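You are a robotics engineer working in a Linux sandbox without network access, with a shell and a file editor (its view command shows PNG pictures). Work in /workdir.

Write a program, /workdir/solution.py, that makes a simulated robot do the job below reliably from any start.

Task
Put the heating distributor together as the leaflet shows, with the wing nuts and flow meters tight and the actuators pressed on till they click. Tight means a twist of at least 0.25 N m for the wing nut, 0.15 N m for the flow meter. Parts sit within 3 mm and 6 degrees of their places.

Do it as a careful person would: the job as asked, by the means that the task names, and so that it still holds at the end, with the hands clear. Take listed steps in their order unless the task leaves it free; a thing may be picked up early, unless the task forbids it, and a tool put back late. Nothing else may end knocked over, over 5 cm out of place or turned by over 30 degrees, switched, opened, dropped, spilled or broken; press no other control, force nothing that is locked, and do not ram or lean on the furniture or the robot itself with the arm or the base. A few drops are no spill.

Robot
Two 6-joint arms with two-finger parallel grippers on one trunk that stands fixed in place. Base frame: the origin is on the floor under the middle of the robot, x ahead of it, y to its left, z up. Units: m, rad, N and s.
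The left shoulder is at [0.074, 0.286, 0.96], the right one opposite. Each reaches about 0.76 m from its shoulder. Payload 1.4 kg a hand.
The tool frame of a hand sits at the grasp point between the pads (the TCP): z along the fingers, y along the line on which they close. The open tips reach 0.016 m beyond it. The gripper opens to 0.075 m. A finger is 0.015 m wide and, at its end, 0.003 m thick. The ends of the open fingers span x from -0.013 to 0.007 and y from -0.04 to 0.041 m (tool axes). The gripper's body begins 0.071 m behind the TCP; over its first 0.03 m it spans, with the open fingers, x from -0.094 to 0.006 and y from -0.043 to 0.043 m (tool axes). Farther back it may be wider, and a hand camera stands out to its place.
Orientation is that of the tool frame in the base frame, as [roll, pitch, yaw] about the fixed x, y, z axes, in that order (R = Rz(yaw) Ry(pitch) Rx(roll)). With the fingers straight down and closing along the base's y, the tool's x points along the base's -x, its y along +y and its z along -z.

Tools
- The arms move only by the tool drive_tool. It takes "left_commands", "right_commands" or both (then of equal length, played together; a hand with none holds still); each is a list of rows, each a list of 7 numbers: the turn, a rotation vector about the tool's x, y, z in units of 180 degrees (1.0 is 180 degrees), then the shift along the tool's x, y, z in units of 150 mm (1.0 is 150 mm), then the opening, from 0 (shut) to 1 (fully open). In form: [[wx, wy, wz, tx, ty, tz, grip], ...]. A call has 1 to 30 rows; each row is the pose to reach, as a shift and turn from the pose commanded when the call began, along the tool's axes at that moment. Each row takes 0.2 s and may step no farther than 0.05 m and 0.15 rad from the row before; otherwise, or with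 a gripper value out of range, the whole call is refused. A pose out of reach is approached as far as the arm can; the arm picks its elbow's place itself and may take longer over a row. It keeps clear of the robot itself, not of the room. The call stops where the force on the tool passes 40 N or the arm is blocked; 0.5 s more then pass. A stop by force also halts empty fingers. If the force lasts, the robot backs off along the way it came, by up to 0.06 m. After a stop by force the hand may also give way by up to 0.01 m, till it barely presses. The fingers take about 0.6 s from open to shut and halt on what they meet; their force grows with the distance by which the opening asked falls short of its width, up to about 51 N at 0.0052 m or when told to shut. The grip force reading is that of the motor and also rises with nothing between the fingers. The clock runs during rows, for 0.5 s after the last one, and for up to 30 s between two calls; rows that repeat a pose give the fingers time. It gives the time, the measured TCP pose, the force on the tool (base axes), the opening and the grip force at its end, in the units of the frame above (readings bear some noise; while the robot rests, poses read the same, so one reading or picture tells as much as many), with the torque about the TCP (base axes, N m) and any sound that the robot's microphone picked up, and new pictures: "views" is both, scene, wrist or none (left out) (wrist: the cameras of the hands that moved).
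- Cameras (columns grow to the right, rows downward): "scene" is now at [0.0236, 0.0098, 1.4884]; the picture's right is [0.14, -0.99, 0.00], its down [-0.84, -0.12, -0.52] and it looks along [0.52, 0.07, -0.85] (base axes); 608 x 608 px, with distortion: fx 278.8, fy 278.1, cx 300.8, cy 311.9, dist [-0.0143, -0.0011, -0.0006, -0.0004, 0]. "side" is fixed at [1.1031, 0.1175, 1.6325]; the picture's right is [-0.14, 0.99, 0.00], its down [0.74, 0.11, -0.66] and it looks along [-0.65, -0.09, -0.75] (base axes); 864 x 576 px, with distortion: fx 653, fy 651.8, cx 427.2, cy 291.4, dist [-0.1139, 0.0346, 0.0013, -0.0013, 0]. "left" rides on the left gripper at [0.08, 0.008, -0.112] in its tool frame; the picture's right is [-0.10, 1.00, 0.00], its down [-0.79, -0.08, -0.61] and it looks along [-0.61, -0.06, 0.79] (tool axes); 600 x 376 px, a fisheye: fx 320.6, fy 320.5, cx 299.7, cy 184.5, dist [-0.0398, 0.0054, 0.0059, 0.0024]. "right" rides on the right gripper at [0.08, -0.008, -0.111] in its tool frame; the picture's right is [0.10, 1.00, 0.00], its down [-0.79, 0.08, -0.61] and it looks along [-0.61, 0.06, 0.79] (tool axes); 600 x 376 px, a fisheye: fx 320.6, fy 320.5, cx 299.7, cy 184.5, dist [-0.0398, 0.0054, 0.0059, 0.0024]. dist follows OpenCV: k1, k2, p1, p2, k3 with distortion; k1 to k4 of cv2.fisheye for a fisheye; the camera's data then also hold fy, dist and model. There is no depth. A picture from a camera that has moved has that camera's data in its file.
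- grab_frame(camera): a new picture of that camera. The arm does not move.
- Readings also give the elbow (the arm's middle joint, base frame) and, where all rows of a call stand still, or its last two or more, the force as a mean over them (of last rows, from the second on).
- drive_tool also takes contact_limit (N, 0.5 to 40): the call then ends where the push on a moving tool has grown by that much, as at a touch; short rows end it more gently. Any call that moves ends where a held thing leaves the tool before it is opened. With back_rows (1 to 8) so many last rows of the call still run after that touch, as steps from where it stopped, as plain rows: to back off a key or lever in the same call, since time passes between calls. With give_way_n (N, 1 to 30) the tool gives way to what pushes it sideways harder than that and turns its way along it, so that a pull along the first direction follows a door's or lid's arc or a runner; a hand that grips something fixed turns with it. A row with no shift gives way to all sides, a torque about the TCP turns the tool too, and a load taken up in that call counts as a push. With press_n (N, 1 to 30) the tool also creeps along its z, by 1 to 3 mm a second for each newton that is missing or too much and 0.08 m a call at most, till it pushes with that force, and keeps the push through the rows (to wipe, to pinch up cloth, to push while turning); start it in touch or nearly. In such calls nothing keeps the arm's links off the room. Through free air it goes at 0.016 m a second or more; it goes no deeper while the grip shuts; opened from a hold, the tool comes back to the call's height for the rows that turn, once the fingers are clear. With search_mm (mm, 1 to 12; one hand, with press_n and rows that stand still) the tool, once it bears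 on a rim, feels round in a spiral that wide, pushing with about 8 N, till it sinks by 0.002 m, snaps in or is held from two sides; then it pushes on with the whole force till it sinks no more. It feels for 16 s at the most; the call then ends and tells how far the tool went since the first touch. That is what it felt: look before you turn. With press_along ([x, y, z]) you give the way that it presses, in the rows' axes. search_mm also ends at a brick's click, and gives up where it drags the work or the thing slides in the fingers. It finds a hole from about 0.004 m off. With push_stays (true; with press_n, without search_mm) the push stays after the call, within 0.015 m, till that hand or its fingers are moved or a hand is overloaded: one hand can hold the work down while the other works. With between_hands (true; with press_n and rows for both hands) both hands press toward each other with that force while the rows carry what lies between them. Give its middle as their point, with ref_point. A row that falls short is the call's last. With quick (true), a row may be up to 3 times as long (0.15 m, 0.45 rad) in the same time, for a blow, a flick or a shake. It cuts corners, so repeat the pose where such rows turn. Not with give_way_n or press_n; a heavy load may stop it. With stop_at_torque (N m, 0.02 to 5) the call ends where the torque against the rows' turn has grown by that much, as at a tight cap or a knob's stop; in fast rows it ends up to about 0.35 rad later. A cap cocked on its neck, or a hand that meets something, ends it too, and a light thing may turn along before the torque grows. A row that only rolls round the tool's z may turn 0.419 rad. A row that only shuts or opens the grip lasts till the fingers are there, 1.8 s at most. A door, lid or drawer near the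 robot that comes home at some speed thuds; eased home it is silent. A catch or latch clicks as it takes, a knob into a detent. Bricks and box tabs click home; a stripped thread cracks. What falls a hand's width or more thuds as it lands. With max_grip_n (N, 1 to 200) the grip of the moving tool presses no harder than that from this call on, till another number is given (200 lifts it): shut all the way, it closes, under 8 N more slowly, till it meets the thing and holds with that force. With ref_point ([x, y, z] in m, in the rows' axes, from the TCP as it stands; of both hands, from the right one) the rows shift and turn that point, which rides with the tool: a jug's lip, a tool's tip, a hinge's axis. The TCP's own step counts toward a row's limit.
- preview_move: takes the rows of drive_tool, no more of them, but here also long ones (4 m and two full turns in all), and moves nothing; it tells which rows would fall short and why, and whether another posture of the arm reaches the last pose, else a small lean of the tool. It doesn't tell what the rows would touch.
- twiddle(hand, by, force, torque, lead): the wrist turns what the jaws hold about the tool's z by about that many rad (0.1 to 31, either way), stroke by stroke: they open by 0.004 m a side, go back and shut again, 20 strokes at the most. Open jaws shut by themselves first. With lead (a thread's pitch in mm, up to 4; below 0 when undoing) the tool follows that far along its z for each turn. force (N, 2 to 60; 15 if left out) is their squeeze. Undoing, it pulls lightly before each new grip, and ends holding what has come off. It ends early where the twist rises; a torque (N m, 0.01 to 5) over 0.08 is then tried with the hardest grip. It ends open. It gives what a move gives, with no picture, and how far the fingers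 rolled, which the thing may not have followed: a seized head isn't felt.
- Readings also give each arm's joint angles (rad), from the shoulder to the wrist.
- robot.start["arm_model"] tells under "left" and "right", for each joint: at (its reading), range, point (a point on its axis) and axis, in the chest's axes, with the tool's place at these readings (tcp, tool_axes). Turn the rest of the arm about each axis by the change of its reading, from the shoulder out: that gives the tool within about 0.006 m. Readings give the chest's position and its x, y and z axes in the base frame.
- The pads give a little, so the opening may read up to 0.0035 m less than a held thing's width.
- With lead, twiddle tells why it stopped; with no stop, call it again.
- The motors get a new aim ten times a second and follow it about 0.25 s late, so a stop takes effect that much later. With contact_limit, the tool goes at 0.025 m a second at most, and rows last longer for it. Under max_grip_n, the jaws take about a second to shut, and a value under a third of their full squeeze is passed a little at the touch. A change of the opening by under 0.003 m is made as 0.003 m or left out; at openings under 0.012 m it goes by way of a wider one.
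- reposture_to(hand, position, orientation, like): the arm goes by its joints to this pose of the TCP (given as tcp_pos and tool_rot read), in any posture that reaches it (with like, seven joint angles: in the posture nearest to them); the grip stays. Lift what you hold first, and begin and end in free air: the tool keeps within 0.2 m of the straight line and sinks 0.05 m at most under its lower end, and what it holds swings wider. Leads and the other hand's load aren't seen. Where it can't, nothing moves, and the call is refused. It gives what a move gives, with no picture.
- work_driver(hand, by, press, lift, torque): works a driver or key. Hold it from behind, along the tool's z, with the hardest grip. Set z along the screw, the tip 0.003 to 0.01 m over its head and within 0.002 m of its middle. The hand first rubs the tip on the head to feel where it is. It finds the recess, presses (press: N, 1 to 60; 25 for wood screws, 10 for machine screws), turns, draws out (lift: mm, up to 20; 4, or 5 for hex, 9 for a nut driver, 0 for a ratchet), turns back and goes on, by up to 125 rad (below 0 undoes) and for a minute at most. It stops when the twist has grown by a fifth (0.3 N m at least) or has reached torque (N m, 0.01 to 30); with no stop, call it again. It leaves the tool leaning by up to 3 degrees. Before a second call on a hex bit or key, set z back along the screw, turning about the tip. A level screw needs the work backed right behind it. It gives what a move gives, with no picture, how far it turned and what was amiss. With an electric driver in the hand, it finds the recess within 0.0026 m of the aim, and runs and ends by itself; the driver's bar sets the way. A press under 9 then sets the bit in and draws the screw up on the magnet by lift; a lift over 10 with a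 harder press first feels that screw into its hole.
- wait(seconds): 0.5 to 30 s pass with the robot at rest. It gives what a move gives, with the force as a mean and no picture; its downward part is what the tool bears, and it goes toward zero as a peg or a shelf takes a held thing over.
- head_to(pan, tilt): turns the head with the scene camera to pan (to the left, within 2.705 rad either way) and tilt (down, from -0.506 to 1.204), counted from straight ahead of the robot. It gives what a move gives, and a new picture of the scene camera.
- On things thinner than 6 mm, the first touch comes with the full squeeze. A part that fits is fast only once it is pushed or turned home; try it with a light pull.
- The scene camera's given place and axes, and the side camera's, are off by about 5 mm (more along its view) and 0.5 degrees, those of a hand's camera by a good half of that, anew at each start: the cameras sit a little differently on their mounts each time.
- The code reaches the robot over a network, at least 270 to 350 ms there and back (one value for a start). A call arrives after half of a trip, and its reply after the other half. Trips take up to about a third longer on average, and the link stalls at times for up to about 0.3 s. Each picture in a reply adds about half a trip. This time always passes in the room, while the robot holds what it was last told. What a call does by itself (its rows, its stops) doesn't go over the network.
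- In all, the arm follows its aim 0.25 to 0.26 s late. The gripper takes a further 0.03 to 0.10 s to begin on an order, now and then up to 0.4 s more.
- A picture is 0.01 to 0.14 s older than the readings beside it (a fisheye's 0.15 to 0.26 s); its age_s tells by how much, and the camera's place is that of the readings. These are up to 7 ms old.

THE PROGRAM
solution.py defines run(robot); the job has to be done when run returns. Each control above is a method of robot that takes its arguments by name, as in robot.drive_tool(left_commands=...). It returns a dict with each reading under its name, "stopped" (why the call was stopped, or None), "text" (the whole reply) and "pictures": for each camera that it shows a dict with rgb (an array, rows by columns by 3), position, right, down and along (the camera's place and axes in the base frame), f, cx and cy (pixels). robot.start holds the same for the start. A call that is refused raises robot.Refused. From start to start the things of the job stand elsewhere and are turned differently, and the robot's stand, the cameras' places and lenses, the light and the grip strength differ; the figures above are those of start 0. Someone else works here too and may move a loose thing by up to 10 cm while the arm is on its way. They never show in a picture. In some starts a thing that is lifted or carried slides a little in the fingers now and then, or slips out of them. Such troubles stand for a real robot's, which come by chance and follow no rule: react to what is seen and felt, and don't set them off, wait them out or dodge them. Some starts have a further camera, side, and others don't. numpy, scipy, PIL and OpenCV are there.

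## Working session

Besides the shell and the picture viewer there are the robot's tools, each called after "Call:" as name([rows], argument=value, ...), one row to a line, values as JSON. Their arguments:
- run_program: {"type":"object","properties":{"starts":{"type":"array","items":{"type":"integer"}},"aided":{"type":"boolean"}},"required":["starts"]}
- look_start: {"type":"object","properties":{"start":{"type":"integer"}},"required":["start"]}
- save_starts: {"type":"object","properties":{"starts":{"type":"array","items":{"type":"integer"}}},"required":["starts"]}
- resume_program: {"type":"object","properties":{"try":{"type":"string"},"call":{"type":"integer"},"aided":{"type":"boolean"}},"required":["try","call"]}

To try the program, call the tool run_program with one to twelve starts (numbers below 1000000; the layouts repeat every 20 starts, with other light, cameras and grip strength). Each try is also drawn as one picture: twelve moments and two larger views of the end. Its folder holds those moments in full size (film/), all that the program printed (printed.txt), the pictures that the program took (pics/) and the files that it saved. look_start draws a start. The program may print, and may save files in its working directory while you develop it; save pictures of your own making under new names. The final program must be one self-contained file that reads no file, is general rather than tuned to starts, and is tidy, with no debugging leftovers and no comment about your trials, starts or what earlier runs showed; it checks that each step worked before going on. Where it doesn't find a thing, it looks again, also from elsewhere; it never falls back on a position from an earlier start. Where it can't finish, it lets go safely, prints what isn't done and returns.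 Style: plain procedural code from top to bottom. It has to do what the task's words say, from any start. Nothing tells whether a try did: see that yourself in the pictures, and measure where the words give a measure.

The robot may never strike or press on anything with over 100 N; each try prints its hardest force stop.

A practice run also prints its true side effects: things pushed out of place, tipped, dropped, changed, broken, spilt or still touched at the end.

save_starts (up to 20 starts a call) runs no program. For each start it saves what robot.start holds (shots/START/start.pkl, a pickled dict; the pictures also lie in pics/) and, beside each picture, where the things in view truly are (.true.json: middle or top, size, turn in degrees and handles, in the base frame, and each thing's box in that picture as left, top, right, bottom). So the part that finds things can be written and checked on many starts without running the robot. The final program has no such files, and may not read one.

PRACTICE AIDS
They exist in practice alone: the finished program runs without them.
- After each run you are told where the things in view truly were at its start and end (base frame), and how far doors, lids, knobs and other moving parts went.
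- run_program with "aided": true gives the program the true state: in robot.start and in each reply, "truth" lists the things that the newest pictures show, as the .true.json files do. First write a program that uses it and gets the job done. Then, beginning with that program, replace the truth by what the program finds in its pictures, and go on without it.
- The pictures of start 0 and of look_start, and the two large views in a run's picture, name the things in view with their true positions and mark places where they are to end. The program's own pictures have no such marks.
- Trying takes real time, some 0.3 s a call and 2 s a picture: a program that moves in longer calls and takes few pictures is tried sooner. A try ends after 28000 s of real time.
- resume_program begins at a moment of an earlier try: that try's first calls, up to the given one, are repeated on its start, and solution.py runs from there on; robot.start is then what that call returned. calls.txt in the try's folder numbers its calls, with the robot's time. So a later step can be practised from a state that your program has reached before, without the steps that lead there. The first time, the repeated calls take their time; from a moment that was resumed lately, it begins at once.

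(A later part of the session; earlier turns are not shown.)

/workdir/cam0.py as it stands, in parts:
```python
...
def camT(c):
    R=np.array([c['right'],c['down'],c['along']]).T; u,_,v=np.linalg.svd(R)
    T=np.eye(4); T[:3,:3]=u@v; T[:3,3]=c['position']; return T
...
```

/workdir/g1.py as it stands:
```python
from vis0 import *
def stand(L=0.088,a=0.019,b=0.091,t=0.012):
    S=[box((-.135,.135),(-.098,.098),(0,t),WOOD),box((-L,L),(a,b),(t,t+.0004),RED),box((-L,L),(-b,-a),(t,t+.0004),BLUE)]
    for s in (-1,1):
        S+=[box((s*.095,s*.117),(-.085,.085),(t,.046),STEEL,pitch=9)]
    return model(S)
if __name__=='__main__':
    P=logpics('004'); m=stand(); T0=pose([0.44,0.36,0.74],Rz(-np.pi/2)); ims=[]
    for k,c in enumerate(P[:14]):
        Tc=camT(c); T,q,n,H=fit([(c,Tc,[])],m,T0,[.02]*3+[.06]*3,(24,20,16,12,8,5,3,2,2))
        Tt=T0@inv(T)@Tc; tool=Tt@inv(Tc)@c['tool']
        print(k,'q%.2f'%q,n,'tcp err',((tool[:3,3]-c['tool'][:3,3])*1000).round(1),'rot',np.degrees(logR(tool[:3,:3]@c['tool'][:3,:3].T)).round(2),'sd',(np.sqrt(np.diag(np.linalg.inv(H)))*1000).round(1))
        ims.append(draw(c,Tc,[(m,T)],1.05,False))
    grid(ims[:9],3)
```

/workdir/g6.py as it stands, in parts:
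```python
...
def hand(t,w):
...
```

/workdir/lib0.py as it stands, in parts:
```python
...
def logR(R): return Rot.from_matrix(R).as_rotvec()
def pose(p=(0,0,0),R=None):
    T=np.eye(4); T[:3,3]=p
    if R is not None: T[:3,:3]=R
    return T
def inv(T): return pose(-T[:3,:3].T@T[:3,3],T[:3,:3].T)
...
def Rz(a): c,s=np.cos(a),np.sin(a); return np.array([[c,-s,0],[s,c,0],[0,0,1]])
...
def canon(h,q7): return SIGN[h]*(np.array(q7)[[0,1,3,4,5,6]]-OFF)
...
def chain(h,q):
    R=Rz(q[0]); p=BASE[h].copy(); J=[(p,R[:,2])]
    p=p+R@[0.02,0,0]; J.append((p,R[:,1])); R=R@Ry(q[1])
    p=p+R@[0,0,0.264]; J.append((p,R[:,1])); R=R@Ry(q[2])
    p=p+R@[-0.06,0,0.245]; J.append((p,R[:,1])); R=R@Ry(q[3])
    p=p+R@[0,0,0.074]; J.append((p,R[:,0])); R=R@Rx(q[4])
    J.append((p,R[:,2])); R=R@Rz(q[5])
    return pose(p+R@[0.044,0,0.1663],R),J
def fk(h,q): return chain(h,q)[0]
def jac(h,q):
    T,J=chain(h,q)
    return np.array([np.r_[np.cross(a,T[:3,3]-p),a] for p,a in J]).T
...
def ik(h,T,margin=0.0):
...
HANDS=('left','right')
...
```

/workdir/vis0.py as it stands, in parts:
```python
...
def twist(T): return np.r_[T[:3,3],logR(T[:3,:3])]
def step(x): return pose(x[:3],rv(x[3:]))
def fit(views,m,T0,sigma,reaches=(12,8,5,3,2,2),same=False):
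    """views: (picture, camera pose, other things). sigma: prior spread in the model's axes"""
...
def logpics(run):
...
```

```bash
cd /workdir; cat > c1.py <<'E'
from vis0 import *
import glob
for run in ('006_start1','006_start25','006_start3'):
  L=pickle.load(open(f'runs/{run}/log.pkl','rb'))
  for h in HANDS:
    D=[];T=[];TM=[]
    for e in L:
        if e['h']!=h: continue
        r=e['r']; q=canon(h,r[h+'_joint angles']); qc=ik(h,e['cmd'],-0.1)
        D.append(qc-q); T.append(jac(h,q).T@np.r_[r[h+'_mean force'] if h+'_mean force' in r else r[h+'_ft_force'],r[h+'_wrist_torque']])
    D=np.array(D);T=np.array(T)
    if len(D)<8: continue
    print(run,h,len(D))
    for j in range(6):
        A=np.c_[T[:,j],np.ones(len(T))]; x=np.linalg.lstsq(A,D[:,j],rcond=None)[0]
        print('  j',j,'Kp %.1f off %.4f resid %.4f  range %.4f %.4f'%(-1/x[0],x[1],(A@x-D[:,j]).std(),np.percentile(D[:,j],5),np.percentile(D[:,j],95)))
    if run=='006_start3' and h=='right':
        for e,d,t in zip([e for e in L if e['h']==h][:14],D,T): print((d+t/[80,80,80,10,10,10]).round(3),ik(h,e['cmd'],-.1).round(2))
E
python3 c1.py
```

```text
006_start1 left 31
  j 0 Kp -1391.1 off -0.0004 resid 0.0043  range -0.0058 0.0063
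  j 1 Kp -44.3 off -0.0040 resid 0.0148  range -0.0251 0.0316
  j 2 Kp 104.6 off -0.0035 resid 0.0087  range -0.0392 0.0165
  j 3 Kp -116.7 off -0.0005 resid 0.0098  range -0.0164 0.0285
  j 4 Kp 33.1 off -0.0017 resid 0.0119  range -0.0175 0.0151
  j 5 Kp 93.4 off 0.0001 resid 0.0123  range -0.0150 0.0157
006_start1 right 13
  j 0 Kp -246705.3 off 0.0002 resid 0.0045  range -0.0051 0.0064
  j 1 Kp -38.8 off -0.0042 resid 0.0089  range -0.0299 0.0240
  j 2 Kp 128.3 off 0.0015 resid 0.0062  range -0.0211 0.0215
  j 3 Kp -303.6 off -0.0021 resid 0.0120  range -0.0187 0.0139
  j 4 Kp 22.0 off 0.0024 resid 0.0132  range -0.0168 0.0202
  j 5 Kp 56.5 off 0.0017 resid 0.0127  range -0.0151 0.0166
006_start25 left 40
  j 0 Kp 418.4 off -0.0014 resid 0.0044  range -0.0074 0.0046
  j 1 Kp -52.1 off -0.0002 resid 0.0103  range -0.0207 0.0236
  j 2 Kp 101.6 off -0.0013 resid 0.0054  range -0.0278 0.0178
  j 3 Kp -135.1 off -0.0023 resid 0.0091  range -0.0153 0.0169
  j 4 Kp 27.2 off 0.0004 resid 0.0132  range -0.0185 0.0157
  j 5 Kp 41.4 off 0.0001 resid 0.0113  range -0.0165 0.0151
006_start3 left 40
  j 0 Kp 254.5 off 0.0006 resid 0.0050  range -0.0071 0.0083
  j 1 Kp -47.6 off -0.0067 resid 0.0154  range -0.0301 0.0264
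  j 2 Kp 115.8 off -0.0007 resid 0.0077  range -0.0294 0.0206
  j 3 Kp -186.5 off -0.0006 resid 0.0121  range -0.0187 0.0187
  j 4 Kp 45.9 off -0.0009 resid 0.0132  range -0.0187 0.0162
  j 5 Kp 54.0 off 0.0021 resid 0.0127  range -0.0162 0.0159
006_start3 right 40
  j 0 Kp 1272.1 off -0.0080 resid 0.0055  range -0.0178 0.0003
  j 1 Kp -36.7 off -0.0112 resid 0.0189  range -0.0408 0.0408
  j 2 Kp 90.6 off -0.0353 resid 0.0255  range -0.0970 0.0156
  j 3 Kp -105.0 off -0.0102 resid 0.0143  range -0.0402 0.0287
  j 4 Kp 461.9 off -0.0098 resid 0.0165  range -0.0319 0.0182
  j 5 Kp 83.4 off 0.0064 resid 0.0126  range -0.0105 0.0252
[-0.005 -0.026 -0.006 -0.131 -0.021  0.005] [-0.73  0.08  1.73  1.14 -0.03 -0.13]
[ 0.011  0.061 -0.011  0.28  -0.03   0.027] [ 0.71  0.97  0.7   1.01 -0.38 -0.63]
[ 0.013  0.053 -0.049  0.271 -0.056 -0.002] [ 0.68  1.23  0.41  0.94 -0.43  0.55]
[-0.015 -0.043 -0.055 -0.232 -0.002 -0.032] [ 0.66  0.94  0.84  0.73 -0.4  -1.38]
[-0.016 -0.041 -0.068 -0.258  0.023 -0.026] [ 0.7   0.92  0.85  0.74 -0.4  -1.35]
[-0.002 -0.048 -0.041 -0.196  0.019  0.034] [0.99 0.7  1.36 0.44 0.13 0.91]
[ 0.005  0.064 -0.065  0.262 -0.028 -0.033] [ 0.68  1.03  0.55  1.31 -0.21  1.69]
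[-0.002  0.033 -0.053  0.113 -0.024 -0.022] [ 0.68  1.01  0.53  1.35 -0.2   1.66]
[ 0.    -0.046 -0.04  -0.223 -0.011 -0.046] [ 1.03  0.71  1.21  0.76  0.16 -1.13]
[-0.011 -0.047 -0.033 -0.227 -0.013 -0.011] [ 0.77  0.67  1.34  0.48 -0.31 -0.95]
[-0.01  -0.037 -0.026 -0.184 -0.023 -0.001] [ 0.74  0.68  1.35  0.47 -0.33 -0.95]
[-0.01   0.059 -0.063  0.263 -0.009  0.052] [ 0.71  1.05  0.68  0.79 -0.12 -0.95]
[ 0.004 -0.04  -0.056 -0.183 -0.019 -0.043] [ 1.19  0.83  1.2   0.77  0.51 -1.44]
[ 0.008 -0.031 -0.051 -0.155 -0.038 -0.037] [ 1.21  0.81  1.2   0.74  0.48 -1.43]
```

```bash
cd /workdir; python3 - <<'E'
import pickle,glob,collections
for f in glob.glob('runs/00[456]*/log.pkl'):
    L=pickle.load(open(f,'rb')); C=collections.Counter()
    for e in L:
        for l in e['r']['text'].split('\n'):
            if not l.startswith(('left_','right_','chest','head','time')) and 'joints allow' not in l: C[l[:60]]+=1
    print(f,dict(C))
E
grep -a " r t" runs/006_start3/printed.txt | head -6; sed -n 41,48p runs/006_start3/calls.txt
```

```text
runs/006_start25/log.pkl {}
runs/004_start5/log.pkl {'left hand out of reach, approached as far as the arm can: ro': 5, 'right hand out of reach, approached as far as the arm can: r': 4}
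runs/006_start3/log.pkl {}
runs/005_start5/log.pkl {}
runs/006_start1/log.pkl {}
 r t5.6 p [ 0.281  -0.5003  0.978 ] err [ 1.  -0.3 -2. ] [0.2 1.4 0.9] F [3.7, -4.1, 2.5] o 0.075 0.0 
cal r t142.4 p [0.4593 0.0895 0.9226] err [-2.9 -4.1  7. ] [-0.3 -0.3 -0.8] F [-9.2, -6.4, -2.5] o 0.075 0.1 
cal r t145.7 p [0.4687 0.1444 0.884 ] err [-4.3 -2.3 -6.7] [-1.3 -0.1  0.7] F [-14.7, -10.6, -3.8] o 0.075 0.0 
cal r t150.5 p [0.5209 0.0995 0.8901] err [-15.3  -1.6 -33.4] [-3.2  3.8  0.8] F [6.8, 5.9, 0.6] o 0.075 0.0 
cal r t152.1 p [0.5101 0.1091 0.8953] err [ -8.5  -7.2 -32.2] [-3.5  2.5  0.9] F [10.1, 5.9, 1.0] o 0.075 0.1 
cal r t156.6 p [0.345  0.1646 0.8595] err [ -8.4 -10.1 -29. ] [-3.9  2.5  1.2] F [5.5, 6.8, -0.6] o 0.075 0.1 
41 137.1 s drive_tool
42 142.4 s drive_tool
43 145.7 s drive_tool
44 150.5 s drive_tool
45 152.1 s drive_tool
46 156.6 s drive_tool
47 159.8 s drive_tool
48 161.4 s drive_tool
```

```bash
cd /workdir; cat > c2.py <<'E'
from g1 import *
from g6 import hand
TH=[5.9,-7.5,3,-54,-11,7.6,22.5,6.1,7.1,0]
HM=hand(TH,0.075); m=stand(); out={}
for run in ('006_start1','006_start25','006_start3'):
    P=logpics(run); t=[t for t in P[0]['r']['truth'] if 'stand' in t['name']][0]
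    T0=pose([*t['centre'][:2],0.74],Rz(np.radians(t['yaw'])))
    for h in HANDS:
        Q=[c for c in P if c['h']==h]
        if not Q: continue
        M0=inv(Q[0]['tool'])@camT(Q[0])
        F,q,n,H=fit([(c,M0,[]) for c in Q[::3]],HM,np.eye(4),[.002]*3+[.004]*3,(12,8,5,3,2,2)); M=inv(F)@M0
        print(run,h,'mount',(twist(F)*1000).round(1),q); rows=[]; guess=np.eye(4)
        for c in Q:
            Tc=c['tool']@guess@M; best=None
            for g in (guess,np.eye(4)):
                Tc=c['tool']@g@M
                T,q,n,H=fit([(c,Tc,[(HM,c['tool']@g)])],m,T0,[.02]*3+[.06]*3,(30,24,20,16,12,8,5,3,2,2))
                if best is None or n>best[2]: best=(T,q,n,H,Tc)
            T,q,n,H,Tc=best
            if q>0.85 and n>120:
                tool=T0@inv(T)@Tc@inv(M); guess=inv(c['tool'])@tool
                rows.append(dict(q=c['q'],qc=ik(h,c['cmd'],-.1),tool=tool,meas=c['tool'],H=H,T0=T0))
        out[run,h]=rows; print(len(rows),len(Q))
pickle.dump(out,open('cal.pkl','wb'))
E
time python3 c2.py; cat > c3.py <<'E'
from vis0 import *
out=pickle.load(open('cal.pkl','rb'))
for (run,h),rows in out.items():
    E=np.array([np.r_[(r['tool'][:3,3]-r['meas'][:3,3])*1000,np.degrees(logR(r['tool'][:3,:3]@r['meas'][:3,:3].T))] for r in rows])
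    print(run,h,'mean',E.mean(0).round(1),'sd',E.std(0).round(2))
    D=np.array([np.linalg.solve(jac(h,r['q']),np.r_[e[:3]/1000,np.radians(e[3:])]) for r,e in zip(rows,E)])
    print('   joint mean',np.degrees(D.mean(0)).round(2),'sd',np.degrees(D.std(0)).round(2))
E
python3 c3.py
```

```text
006_start1 left mount [-3.2 -1.4  4.1 -2.6  1.1  2.1] 0.43194444444444446
28 28
006_start1 right mount [-1.9 -0.4  0.4  1.7 -0.5 -0.9] 0.39482758620689656
10 10
006_start25 left mount [-2.1 -1.7 -3.5 -3.2 -6.   1.4] 0.42360379346680715
37 37
006_start3 left mount [ 1.  -2.   2.1  2.5 -1.6 -0. ] 0.3980634749865519
37 37
006_start3 right mount [-5.5 -1.2  2.8  1.8  1.2  1.1] 0.43395225464190984
26 37
006_start1 left mean [ 1.3  5.3 -9.3  2.8  1.3  0.5] sd [2.02 1.82 2.65 0.31 0.78 0.46]
   joint mean [ 0.09  2.43 -2.3   2.54 -1.56  0.09] sd [0.33 0.54 1.13 0.84 0.44 0.4 ]
006_start1 right mean [-2.4  2.1 -6.2 -1.  -1.1  1. ] sd [1.27 1.99 0.72 0.37 0.3  0.33]
   joint mean [ 0.84 -0.2   2.09 -2.14  1.35 -0.56] sd [0.23 0.35 0.76 0.64 0.29 0.34]
006_start25 left mean [-1.6  1.1 -5.3 -1.4 -1.3  2.6] sd [1.74 1.28 1.54 0.42 0.7  0.46]
   joint mean [ 0.79 -0.89  2.37 -2.5   1.08 -2.09] sd [0.28 0.36 0.56 0.55 0.24 0.46]
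006_start3 left mean [-0.7  4.8 -8.9  1.   1.7  3.3] sd [3.07 3.67 1.88 0.73 1.54 0.65]
   joint mean [ 0.23  1.88 -0.88  1.12 -1.5  -3.11] sd [0.41 0.27 0.75 0.69 0.34 0.85]
006_start3 right mean [  5.7 -21.8 -25.9  -4.9   4.6   1.3] sd [5.22 2.5  4.02 0.89 0.74 0.35]
   joint mean [-2.41  4.18 -3.86  6.51 -1.89 -3.27] sd [0.36 1.13 2.37 1.93 0.48 0.4 ]
real	0m14.288s
user	0m13.921s
sys	0m0.475s
```

```bash
cd /workdir; cat > c4.py <<'E'
from vis0 import *
from scipy.optimize import least_squares
out=pickle.load(open('cal.pkl','rb'))
for r in out['006_start3','right'][:8]:
    print(r['q'].round(2),(r['qc']-r['q']).round(3),np.r_[(r['tool'][:3,3]-r['meas'][:3,3])*1000,np.degrees(logR(r['tool'][:3,:3]@r['meas'][:3,:3].T))].round(1))
def grav(h,q):
    T,J=chain(h,q); pts=[(J[1][0]+J[2][0])/2,(J[2][0]+J[3][0])/2,J[3][0],J[4][0],T[:3,3]+T[:3,:3]@[-0.044,0,-0.09]]; ms=[1.5,1.0,0.4,0.4,0.7]; first=[1,2,3,4,5]
    return np.array([sum(m*np.cross(p-o,[0,0,-9.81])@a for p,m,f in zip(pts,ms,first) if f>=j) for j,(o,a) in enumerate(J)])
def solve(keys,use,verbose=True):
    nk=len(keys)
    def res(x,raw=False):
        R=[]
        for i,k in enumerate(keys):
            p=x[18+i*15:33+i*15]; h=k[1]
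            for r in out[k]:
                if 'g' not in r: r['g']=grav(h,r['q']); r['L']=np.linalg.cholesky(np.linalg.inv(np.linalg.inv(r['H'])/8+np.diag([1e-4]*3+[5e-4]*3)**2)).T
                q=r['q']+p[:6]+use[0]*x[:6]*r['g']+use[1]*x[6:12]*np.clip((r['qc']-r['q'])/[.005,.02,.015,.012,.012,.012],-1,1)+use[2]*x[12:18]*np.tanh(r['g']/[1,.5,.5,.05,.05,.05])
                tool=fk(h,q)@step(p[6:12]); T0=r['T0']@step([p[12],p[13],0,0,0,p[14]])
                e=twist(inv(inv(r['tool'])@r['T0'])@inv(tool)@T0)
                R.append(e if raw else r['L']@e)
            if not raw: R.append(p/np.array([.05]*6+[.001]*3+[.004]*3+[.0004,.0004,.005]))
        return np.array(R) if raw else np.r_[np.concatenate(R),x[:18]/0.05]
    s=least_squares(res,np.zeros(18+15*nk),x_scale=0.01,max_nfev=6); x=s.x; R=res(x,True)*1000
    print(use,'cost',round(2*s.cost/R.size,2),'rms',R.std(0).round(2))
    print(' flex',(x[:6]*1000).round(1),'dir',(x[6:12]*1000).round(1),'gsign',(x[12:18]*1000).round(1))
    if verbose:
        for i,k in enumerate(keys): print('  ',k,np.degrees(x[18+i*15:24+i*15]).round(2),(x[24+i*15:33+i*15]*1000).round(1))
if __name__=='__main__':
  for k in (('006_start1','left'),('006_start25','left'),('006_start3','left'),('006_start3','right')):
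    solve([k],(0,0,0)); solve([k],(1,1,0))
E
time python3 c4.py
```

```text
[ 0.71  0.93  0.74  1.   -0.37 -0.62] [-0.001  0.041 -0.047  0.01  -0.011 -0.009] [  0.5 -19.8 -22.7  -4.    5.2   1.3]
[ 0.68  0.97  0.87  0.76 -0.39 -1.38] [-0.014 -0.033 -0.028 -0.026 -0.001  0.001] [ -0.1 -17.6 -29.1  -4.    5.7   1.2]
[ 0.7   0.95  0.88  0.75 -0.39 -1.37] [-0.003 -0.029 -0.035 -0.016 -0.011  0.022] [  3.4 -21.4 -29.2  -4.1   5.2   1.1]
[ 0.69  0.99  0.59  1.32 -0.18  1.67] [-0.01   0.026 -0.064  0.03  -0.013 -0.004] [ -1.1 -19.8 -21.   -3.8   4.6   0.9]
[ 0.78  0.71  1.35  0.52 -0.28 -0.98] [-0.009 -0.039 -0.002 -0.039 -0.027  0.022] [  3.8 -21.7 -27.7  -4.9   4.8   1.5]
[ 0.75  0.71  1.35  0.51 -0.31 -0.97] [-0.011 -0.03  -0.002 -0.04  -0.027  0.021] [  3.3 -19.2 -26.5  -4.6   5.    1.5]
[ 0.73  1.01  0.78  0.76 -0.12 -0.97] [-0.012  0.037 -0.097  0.029 -0.001  0.02 ] [ -2.3 -21.8 -36.6  -4.9   6.4   1.9]
[ 1.2   0.86  1.23  0.79  0.48 -1.43] [-0.01  -0.034 -0.029 -0.019  0.024 -0.01 ] [ 15.5 -21.4 -23.3  -6.    3.3   0.7]
(0, 0, 0) cost 73.77 rms [1.49 1.31 1.17 3.97 5.65 6.37]
 flex [0. 0. 0. 0. 0. 0.] dir [0. 0. 0. 0. 0. 0.] gsign [0. 0. 0. 0. 0. 0.]
   ('006_start1', 'left') [-0.15  0.87  0.86  1.29 -1.94 -0.1 ] [-0.2  0.1 -2.2  7.6 -4.  -0.1  6.3  7.  -1.8]
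(1, 1, 0) cost 20.23 rms [0.81 0.67 0.62 2.41 3.35 2.92]
 flex [ 0.  -0.4 -2.8 15.6 13.5  0. ] dir [-3.6 -1.8 -0.4 -1.8 -3.6 -3.6] gsign [ 0. -0. -0. -0.  0.  0.]
   ('006_start1', 'left') [-0.2   1.26  0.32  2.07 -2.01 -0.36] [ 0.2 -0.2  3.1  4.5 -5.5  0.1  3.6  4.1  2. ]
(0, 0, 0) cost 48.4 rms [1.06 1.28 0.49 4.77 4.33 6.26]
 flex [0. 0. 0. 0. 0. 0.] dir [0. 0. 0. 0. 0. 0.] gsign [0. 0. 0. 0. 0. 0.]
   ('006_start25', 'left') [ 0.75  0.01  1.97 -2.76  0.93 -2.7 ] [ 0.2  0.2 -4.1  2.2 -1.5 -0.5  0.1  0.5  9.9]
(1, 1, 0) cost 19.94 rms [0.77 0.81 0.44 2.96 3.57 2.39]
 flex [ 0.   0.7  3.1 10.5 17.  -0. ] dir [-3.4 -1.3 -0.2 -1.2 -2.8 -5.2] gsign [-0.  0. -0.  0.  0.  0.]
   ('006_start25', 'left') [ 0.74 -0.44  0.31 -2.06  0.93 -2.75] [-0.  -0.   0.4  1.7 -2.7 -0.3 -0.2  2.4 11.2]
(0, 0, 0) cost 94.93 rms [ 1.9   1.33  0.92  6.72  7.31 10.14]
 flex [0. 0. 0. 0. 0. 0.] dir [0. 0. 0. 0. 0. 0.] gsign [0. 0. 0. 0. 0. 0.]
   ('006_start3', 'left') [ 0.28  0.34  1.96  0.65 -1.33 -3.17] [  1.5  -0.1  -3.5   1.9  -6.1  -0.3  -1.6 -12.8  -1. ]
(1, 1, 0) cost 39.45 rms [1.46 0.9  0.82 4.32 6.97 4.5 ]
 flex [ 0.  -0.2  3.2  9.  -1.6 -0. ] dir [-4.4 -1.3 -0.5 -1.9 -4.6 -7.3] gsign [ 0.  0.  0. -0. -0. -0.]
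   ('006_start3', 'left') [ 0.35  0.79 -0.19  1.14 -1.22 -3.15] [ 1.  -0.1  0.1  0.2 -6.2 -0.3 -1.  -8.2  1.6]
(0, 0, 0) cost 224.99 rms [1.92 3.05 2.26 5.9  6.32 5.9 ]
 flex [0. 0. 0. 0. 0. 0.] dir [0. 0. 0. 0. 0. 0.] gsign [0. 0. 0. 0. 0. 0.]
   ('006_start3', 'right') [-1.84  2.51 -1.51  6.65 -0.66 -1.56] [  0.5   0.4   0.7  -7.6  -6.5  -0.5   8.   -6.  -22.4]
(1, 1, 0) cost 131.61 rms [2.24 1.98 2.12 5.65 5.5  4.46]
 flex [  0.    2.8 -16.7  64.7  -1.3  -0. ] dir [-6.2 -2.1 -0.4  3.7 -5.  -7.7] gsign [-0.  0.  0.  0. -0. -0.]
   ('006_start3', 'right') [-2.09  0.4   3.19  4.99 -0.82 -0.98] [  0.1  -0.2   6.8  -7.8  -4.9   0.    5.   -4.  -30.2]
real	0m6.738s
user	0m6.846s
sys	0m0.038s
```

```bash
cd /workdir && ls && cat lib0.py
```

```text
c1.py
c2.py
c3.py
c4.py
cal.pkl
cam0.py
dump.py
exp.py
g1.py
g2.py
g3.py
g4.py
g5.py
g6.py
k.py
lib0.py
pan.py
pics
runs
sheet.py
shots
solution.py
start0
t.py
v
vis0.py
import numpy as np, cv2, time, pickle
from scipy.spatial.transform import Rotation as Rot
np.set_printoptions(precision=4,suppress=True,linewidth=160)
def rv(v): return Rot.from_rotvec(np.array(v,float)).as_matrix()
def logR(R): return Rot.from_matrix(R).as_rotvec()
def pose(p=(0,0,0),R=None):
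    T=np.eye(4); T[:3,3]=p
    if R is not None: T[:3,:3]=R
    return T
def inv(T): return pose(-T[:3,:3].T@T[:3,3],T[:3,:3].T)
def Rx(a): c,s=np.cos(a),np.sin(a); return np.array([[1,0,0],[0,c,-s],[0,s,c]])
def Ry(a): c,s=np.cos(a),np.sin(a); return np.array([[c,0,s],[0,1,0],[-s,0,c]])
def Rz(a): c,s=np.cos(a),np.sin(a); return np.array([[c,-s,0],[s,c,0],[0,0,1]])
def down(yaw=0.0,pitch=0.0,roll=0.0): return Rz(yaw)@Ry(-pitch)@Rz(roll)@np.diag([-1.,1,-1])
BASE={'left':np.array([0.06,0.3,0.96]),'right':np.array([0.06,-0.3,0.96])}
SIGN={'left':np.array([-1,1,1,1,-1,-1.]),'right':np.ones(6)}
OFF=np.array([0,0,0,0,np.pi/2,0])
# canonical joints: yaw about +z, three pitches, wrist yaw (0 = straight), roll about tool z
def canon(h,q7): return SIGN[h]*(np.array(q7)[[0,1,3,4,5,6]]-OFF)
LO=np.array([-2.5,-1.535,0.26,-1.535,-1.535,-2.059]); HI=np.array([2.5,2.059,3.054,1.535,1.535,2.059])
def chain(h,q):
    R=Rz(q[0]); p=BASE[h].copy(); J=[(p,R[:,2])]
    p=p+R@[0.02,0,0]; J.append((p,R[:,1])); R=R@Ry(q[1])
    p=p+R@[0,0,0.264]; J.append((p,R[:,1])); R=R@Ry(q[2])
    p=p+R@[-0.06,0,0.245]; J.append((p,R[:,1])); R=R@Ry(q[3])
    p=p+R@[0,0,0.074]; J.append((p,R[:,0])); R=R@Rx(q[4])
    J.append((p,R[:,2])); R=R@Rz(q[5])
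    return pose(p+R@[0.044,0,0.1663],R),J
def fk(h,q): return chain(h,q)[0]
def jac(h,q):
    T,J=chain(h,q)
    return np.array([np.r_[np.cross(a,T[:3,3]-p),a] for p,a in J]).T
L1=0.264; L2=np.hypot(0.06,0.245); BEND=np.arctan2(0.06,0.245)
def ik(h,T,margin=0.0):
    R=T[:3,:3]; w=T[:3,3]-R@[0.044,0,0.1663]-BASE[h]
    q1=np.arctan2(w[1],w[0]); M=Rz(-q1)@R
    q5=-np.arcsin(np.clip(M[1,2],-1,1)); P=np.arctan2(M[0,2],M[2,2])
    if P<-0.8: P+=2*np.pi
    q6=np.arctan2(M[1,0],M[1,1])
    r=np.hypot(w[0],w[1])-0.02-0.074*np.sin(P); z=w[2]-0.074*np.cos(P)
    c=(r*r+z*z-L1*L1-L2*L2)/(2*L1*L2)
    if abs(c)>1: return None
    e=np.arccos(c); q2=np.arctan2(r,z)-np.arctan2(L2*np.sin(e),L1+L2*c); q3=e+BEND
    q=np.array([q1,q2,q3,P-q2-q3,q5,q6])
    return q if np.all(q>=LO+margin) and np.all(q<=HI-margin) else None
class S: pass
HANDS=('left','right')
def meas(h): return pose(S.r[h+'_tcp_pos'],Rot.from_euler('xyz',S.r[h+'_tool_rot']).as_matrix())
def joints(h): return canon(h,S.r[h+'_joint angles'])
def init(robot):
    S.robot=robot; S.r=robot.start; S.log=[]
    S.cmd={h:meas(h) for h in HANDS}
    S.g={h:min(1,S.r[h+'_opening']/0.075+0.002) for h in HANDS}
def note(h,tag=''):
    r=S.r; M=meas(h); C=S.cmd[h]
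    print(tag,h[0],'t%.1f'%r['time'],'p',M[:3,3].round(4),'err',((M[:3,3]-C[:3,3])*1000).round(1),np.degrees(logR(M[:3,:3]@C[:3,:3].T)).round(1),'F',r[h+'_ft_force'],'o',r[h+'_opening'],r[h+'_grasp_force'],r['stopped'] or '')
    S.log.append(dict(tag=tag,h=h,cmd=C.copy(),r={k:v for k,v in r.items()}))
def save(): pickle.dump(S.log,open('log.pkl','wb'))
def play(h,poses,g=None,tag='',**kw):
    if g is None: g=S.g[h]
    while poses:
        ch,poses=poses[:30],poses[30:]
        Ci=inv(S.cmd[h]); rows=[]
        for T in ch:
            D=Ci@T; rows.append([float(x) for x in np.r_[logR(D[:3,:3])/np.pi,D[:3,3]/0.15,g]])
        k=dict(kw)
        if poses: k.pop('views',None)
        S.r=S.robot.drive_tool(**{h+'_commands':rows},**k)
        S.cmd[h]=ch[-1]; S.g[h]=g
        if S.r['stopped']:
            note(h,tag); S.cmd[h]=meas(h); return S.r
    note(h,tag)
    return S.r
def line(h,T,g=None,step=0.04,astep=0.14,hold=1,**kw):
    C=S.cmd[h]; w=logR(C[:3,:3].T@T[:3,:3]); d=T[:3,3]-C[:3,3]
    n=max(1,int(np.ceil(max(np.linalg.norm(d)/step,np.linalg.norm(w)/astep))))
    ps=[pose(C[:3,3]+d*i/n,C[:3,:3]@rv(w*i/n)) for i in range(1,n+1)]+[T]*hold
    if any(ik(h,p) is None for p in ps): print('UNREACHABLE line',h,T[:3,3]); return None
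    return play(h,ps,g,**kw)
def swing(h,T,g=None,hold=2,**kw):
    q0=ik(h,S.cmd[h],-0.05); q1=ik(h,T)
    if q1 is None: print('UNREACHABLE',h,T[:3,3]); return None
    n=1
    while True:
        ps=[fk(h,q0+(q1-q0)*i/n) for i in range(n+1)]
        if all(np.linalg.norm(a[:3,3]-b[:3,3])<0.045 and np.linalg.norm(logR(a[:3,:3].T@b[:3,:3]))<0.14 for a,b in zip(ps,ps[1:])): break
        n+=1
    return play(h,ps[1:]+[T]*hold,g,**kw)
def bearing(h,p): return np.arctan2(p[1]-BASE[h][1],p[0]-BASE[h][0])
def viewpose(h,target,d,pitch,roll,up=0.0):
    # target lies d beyond the TCP along the fingers (and `up` along tool x)
    R=down(bearing(h,target),pitch,roll)
    return pose(np.array(target)-R@[up,0,d],R)
```

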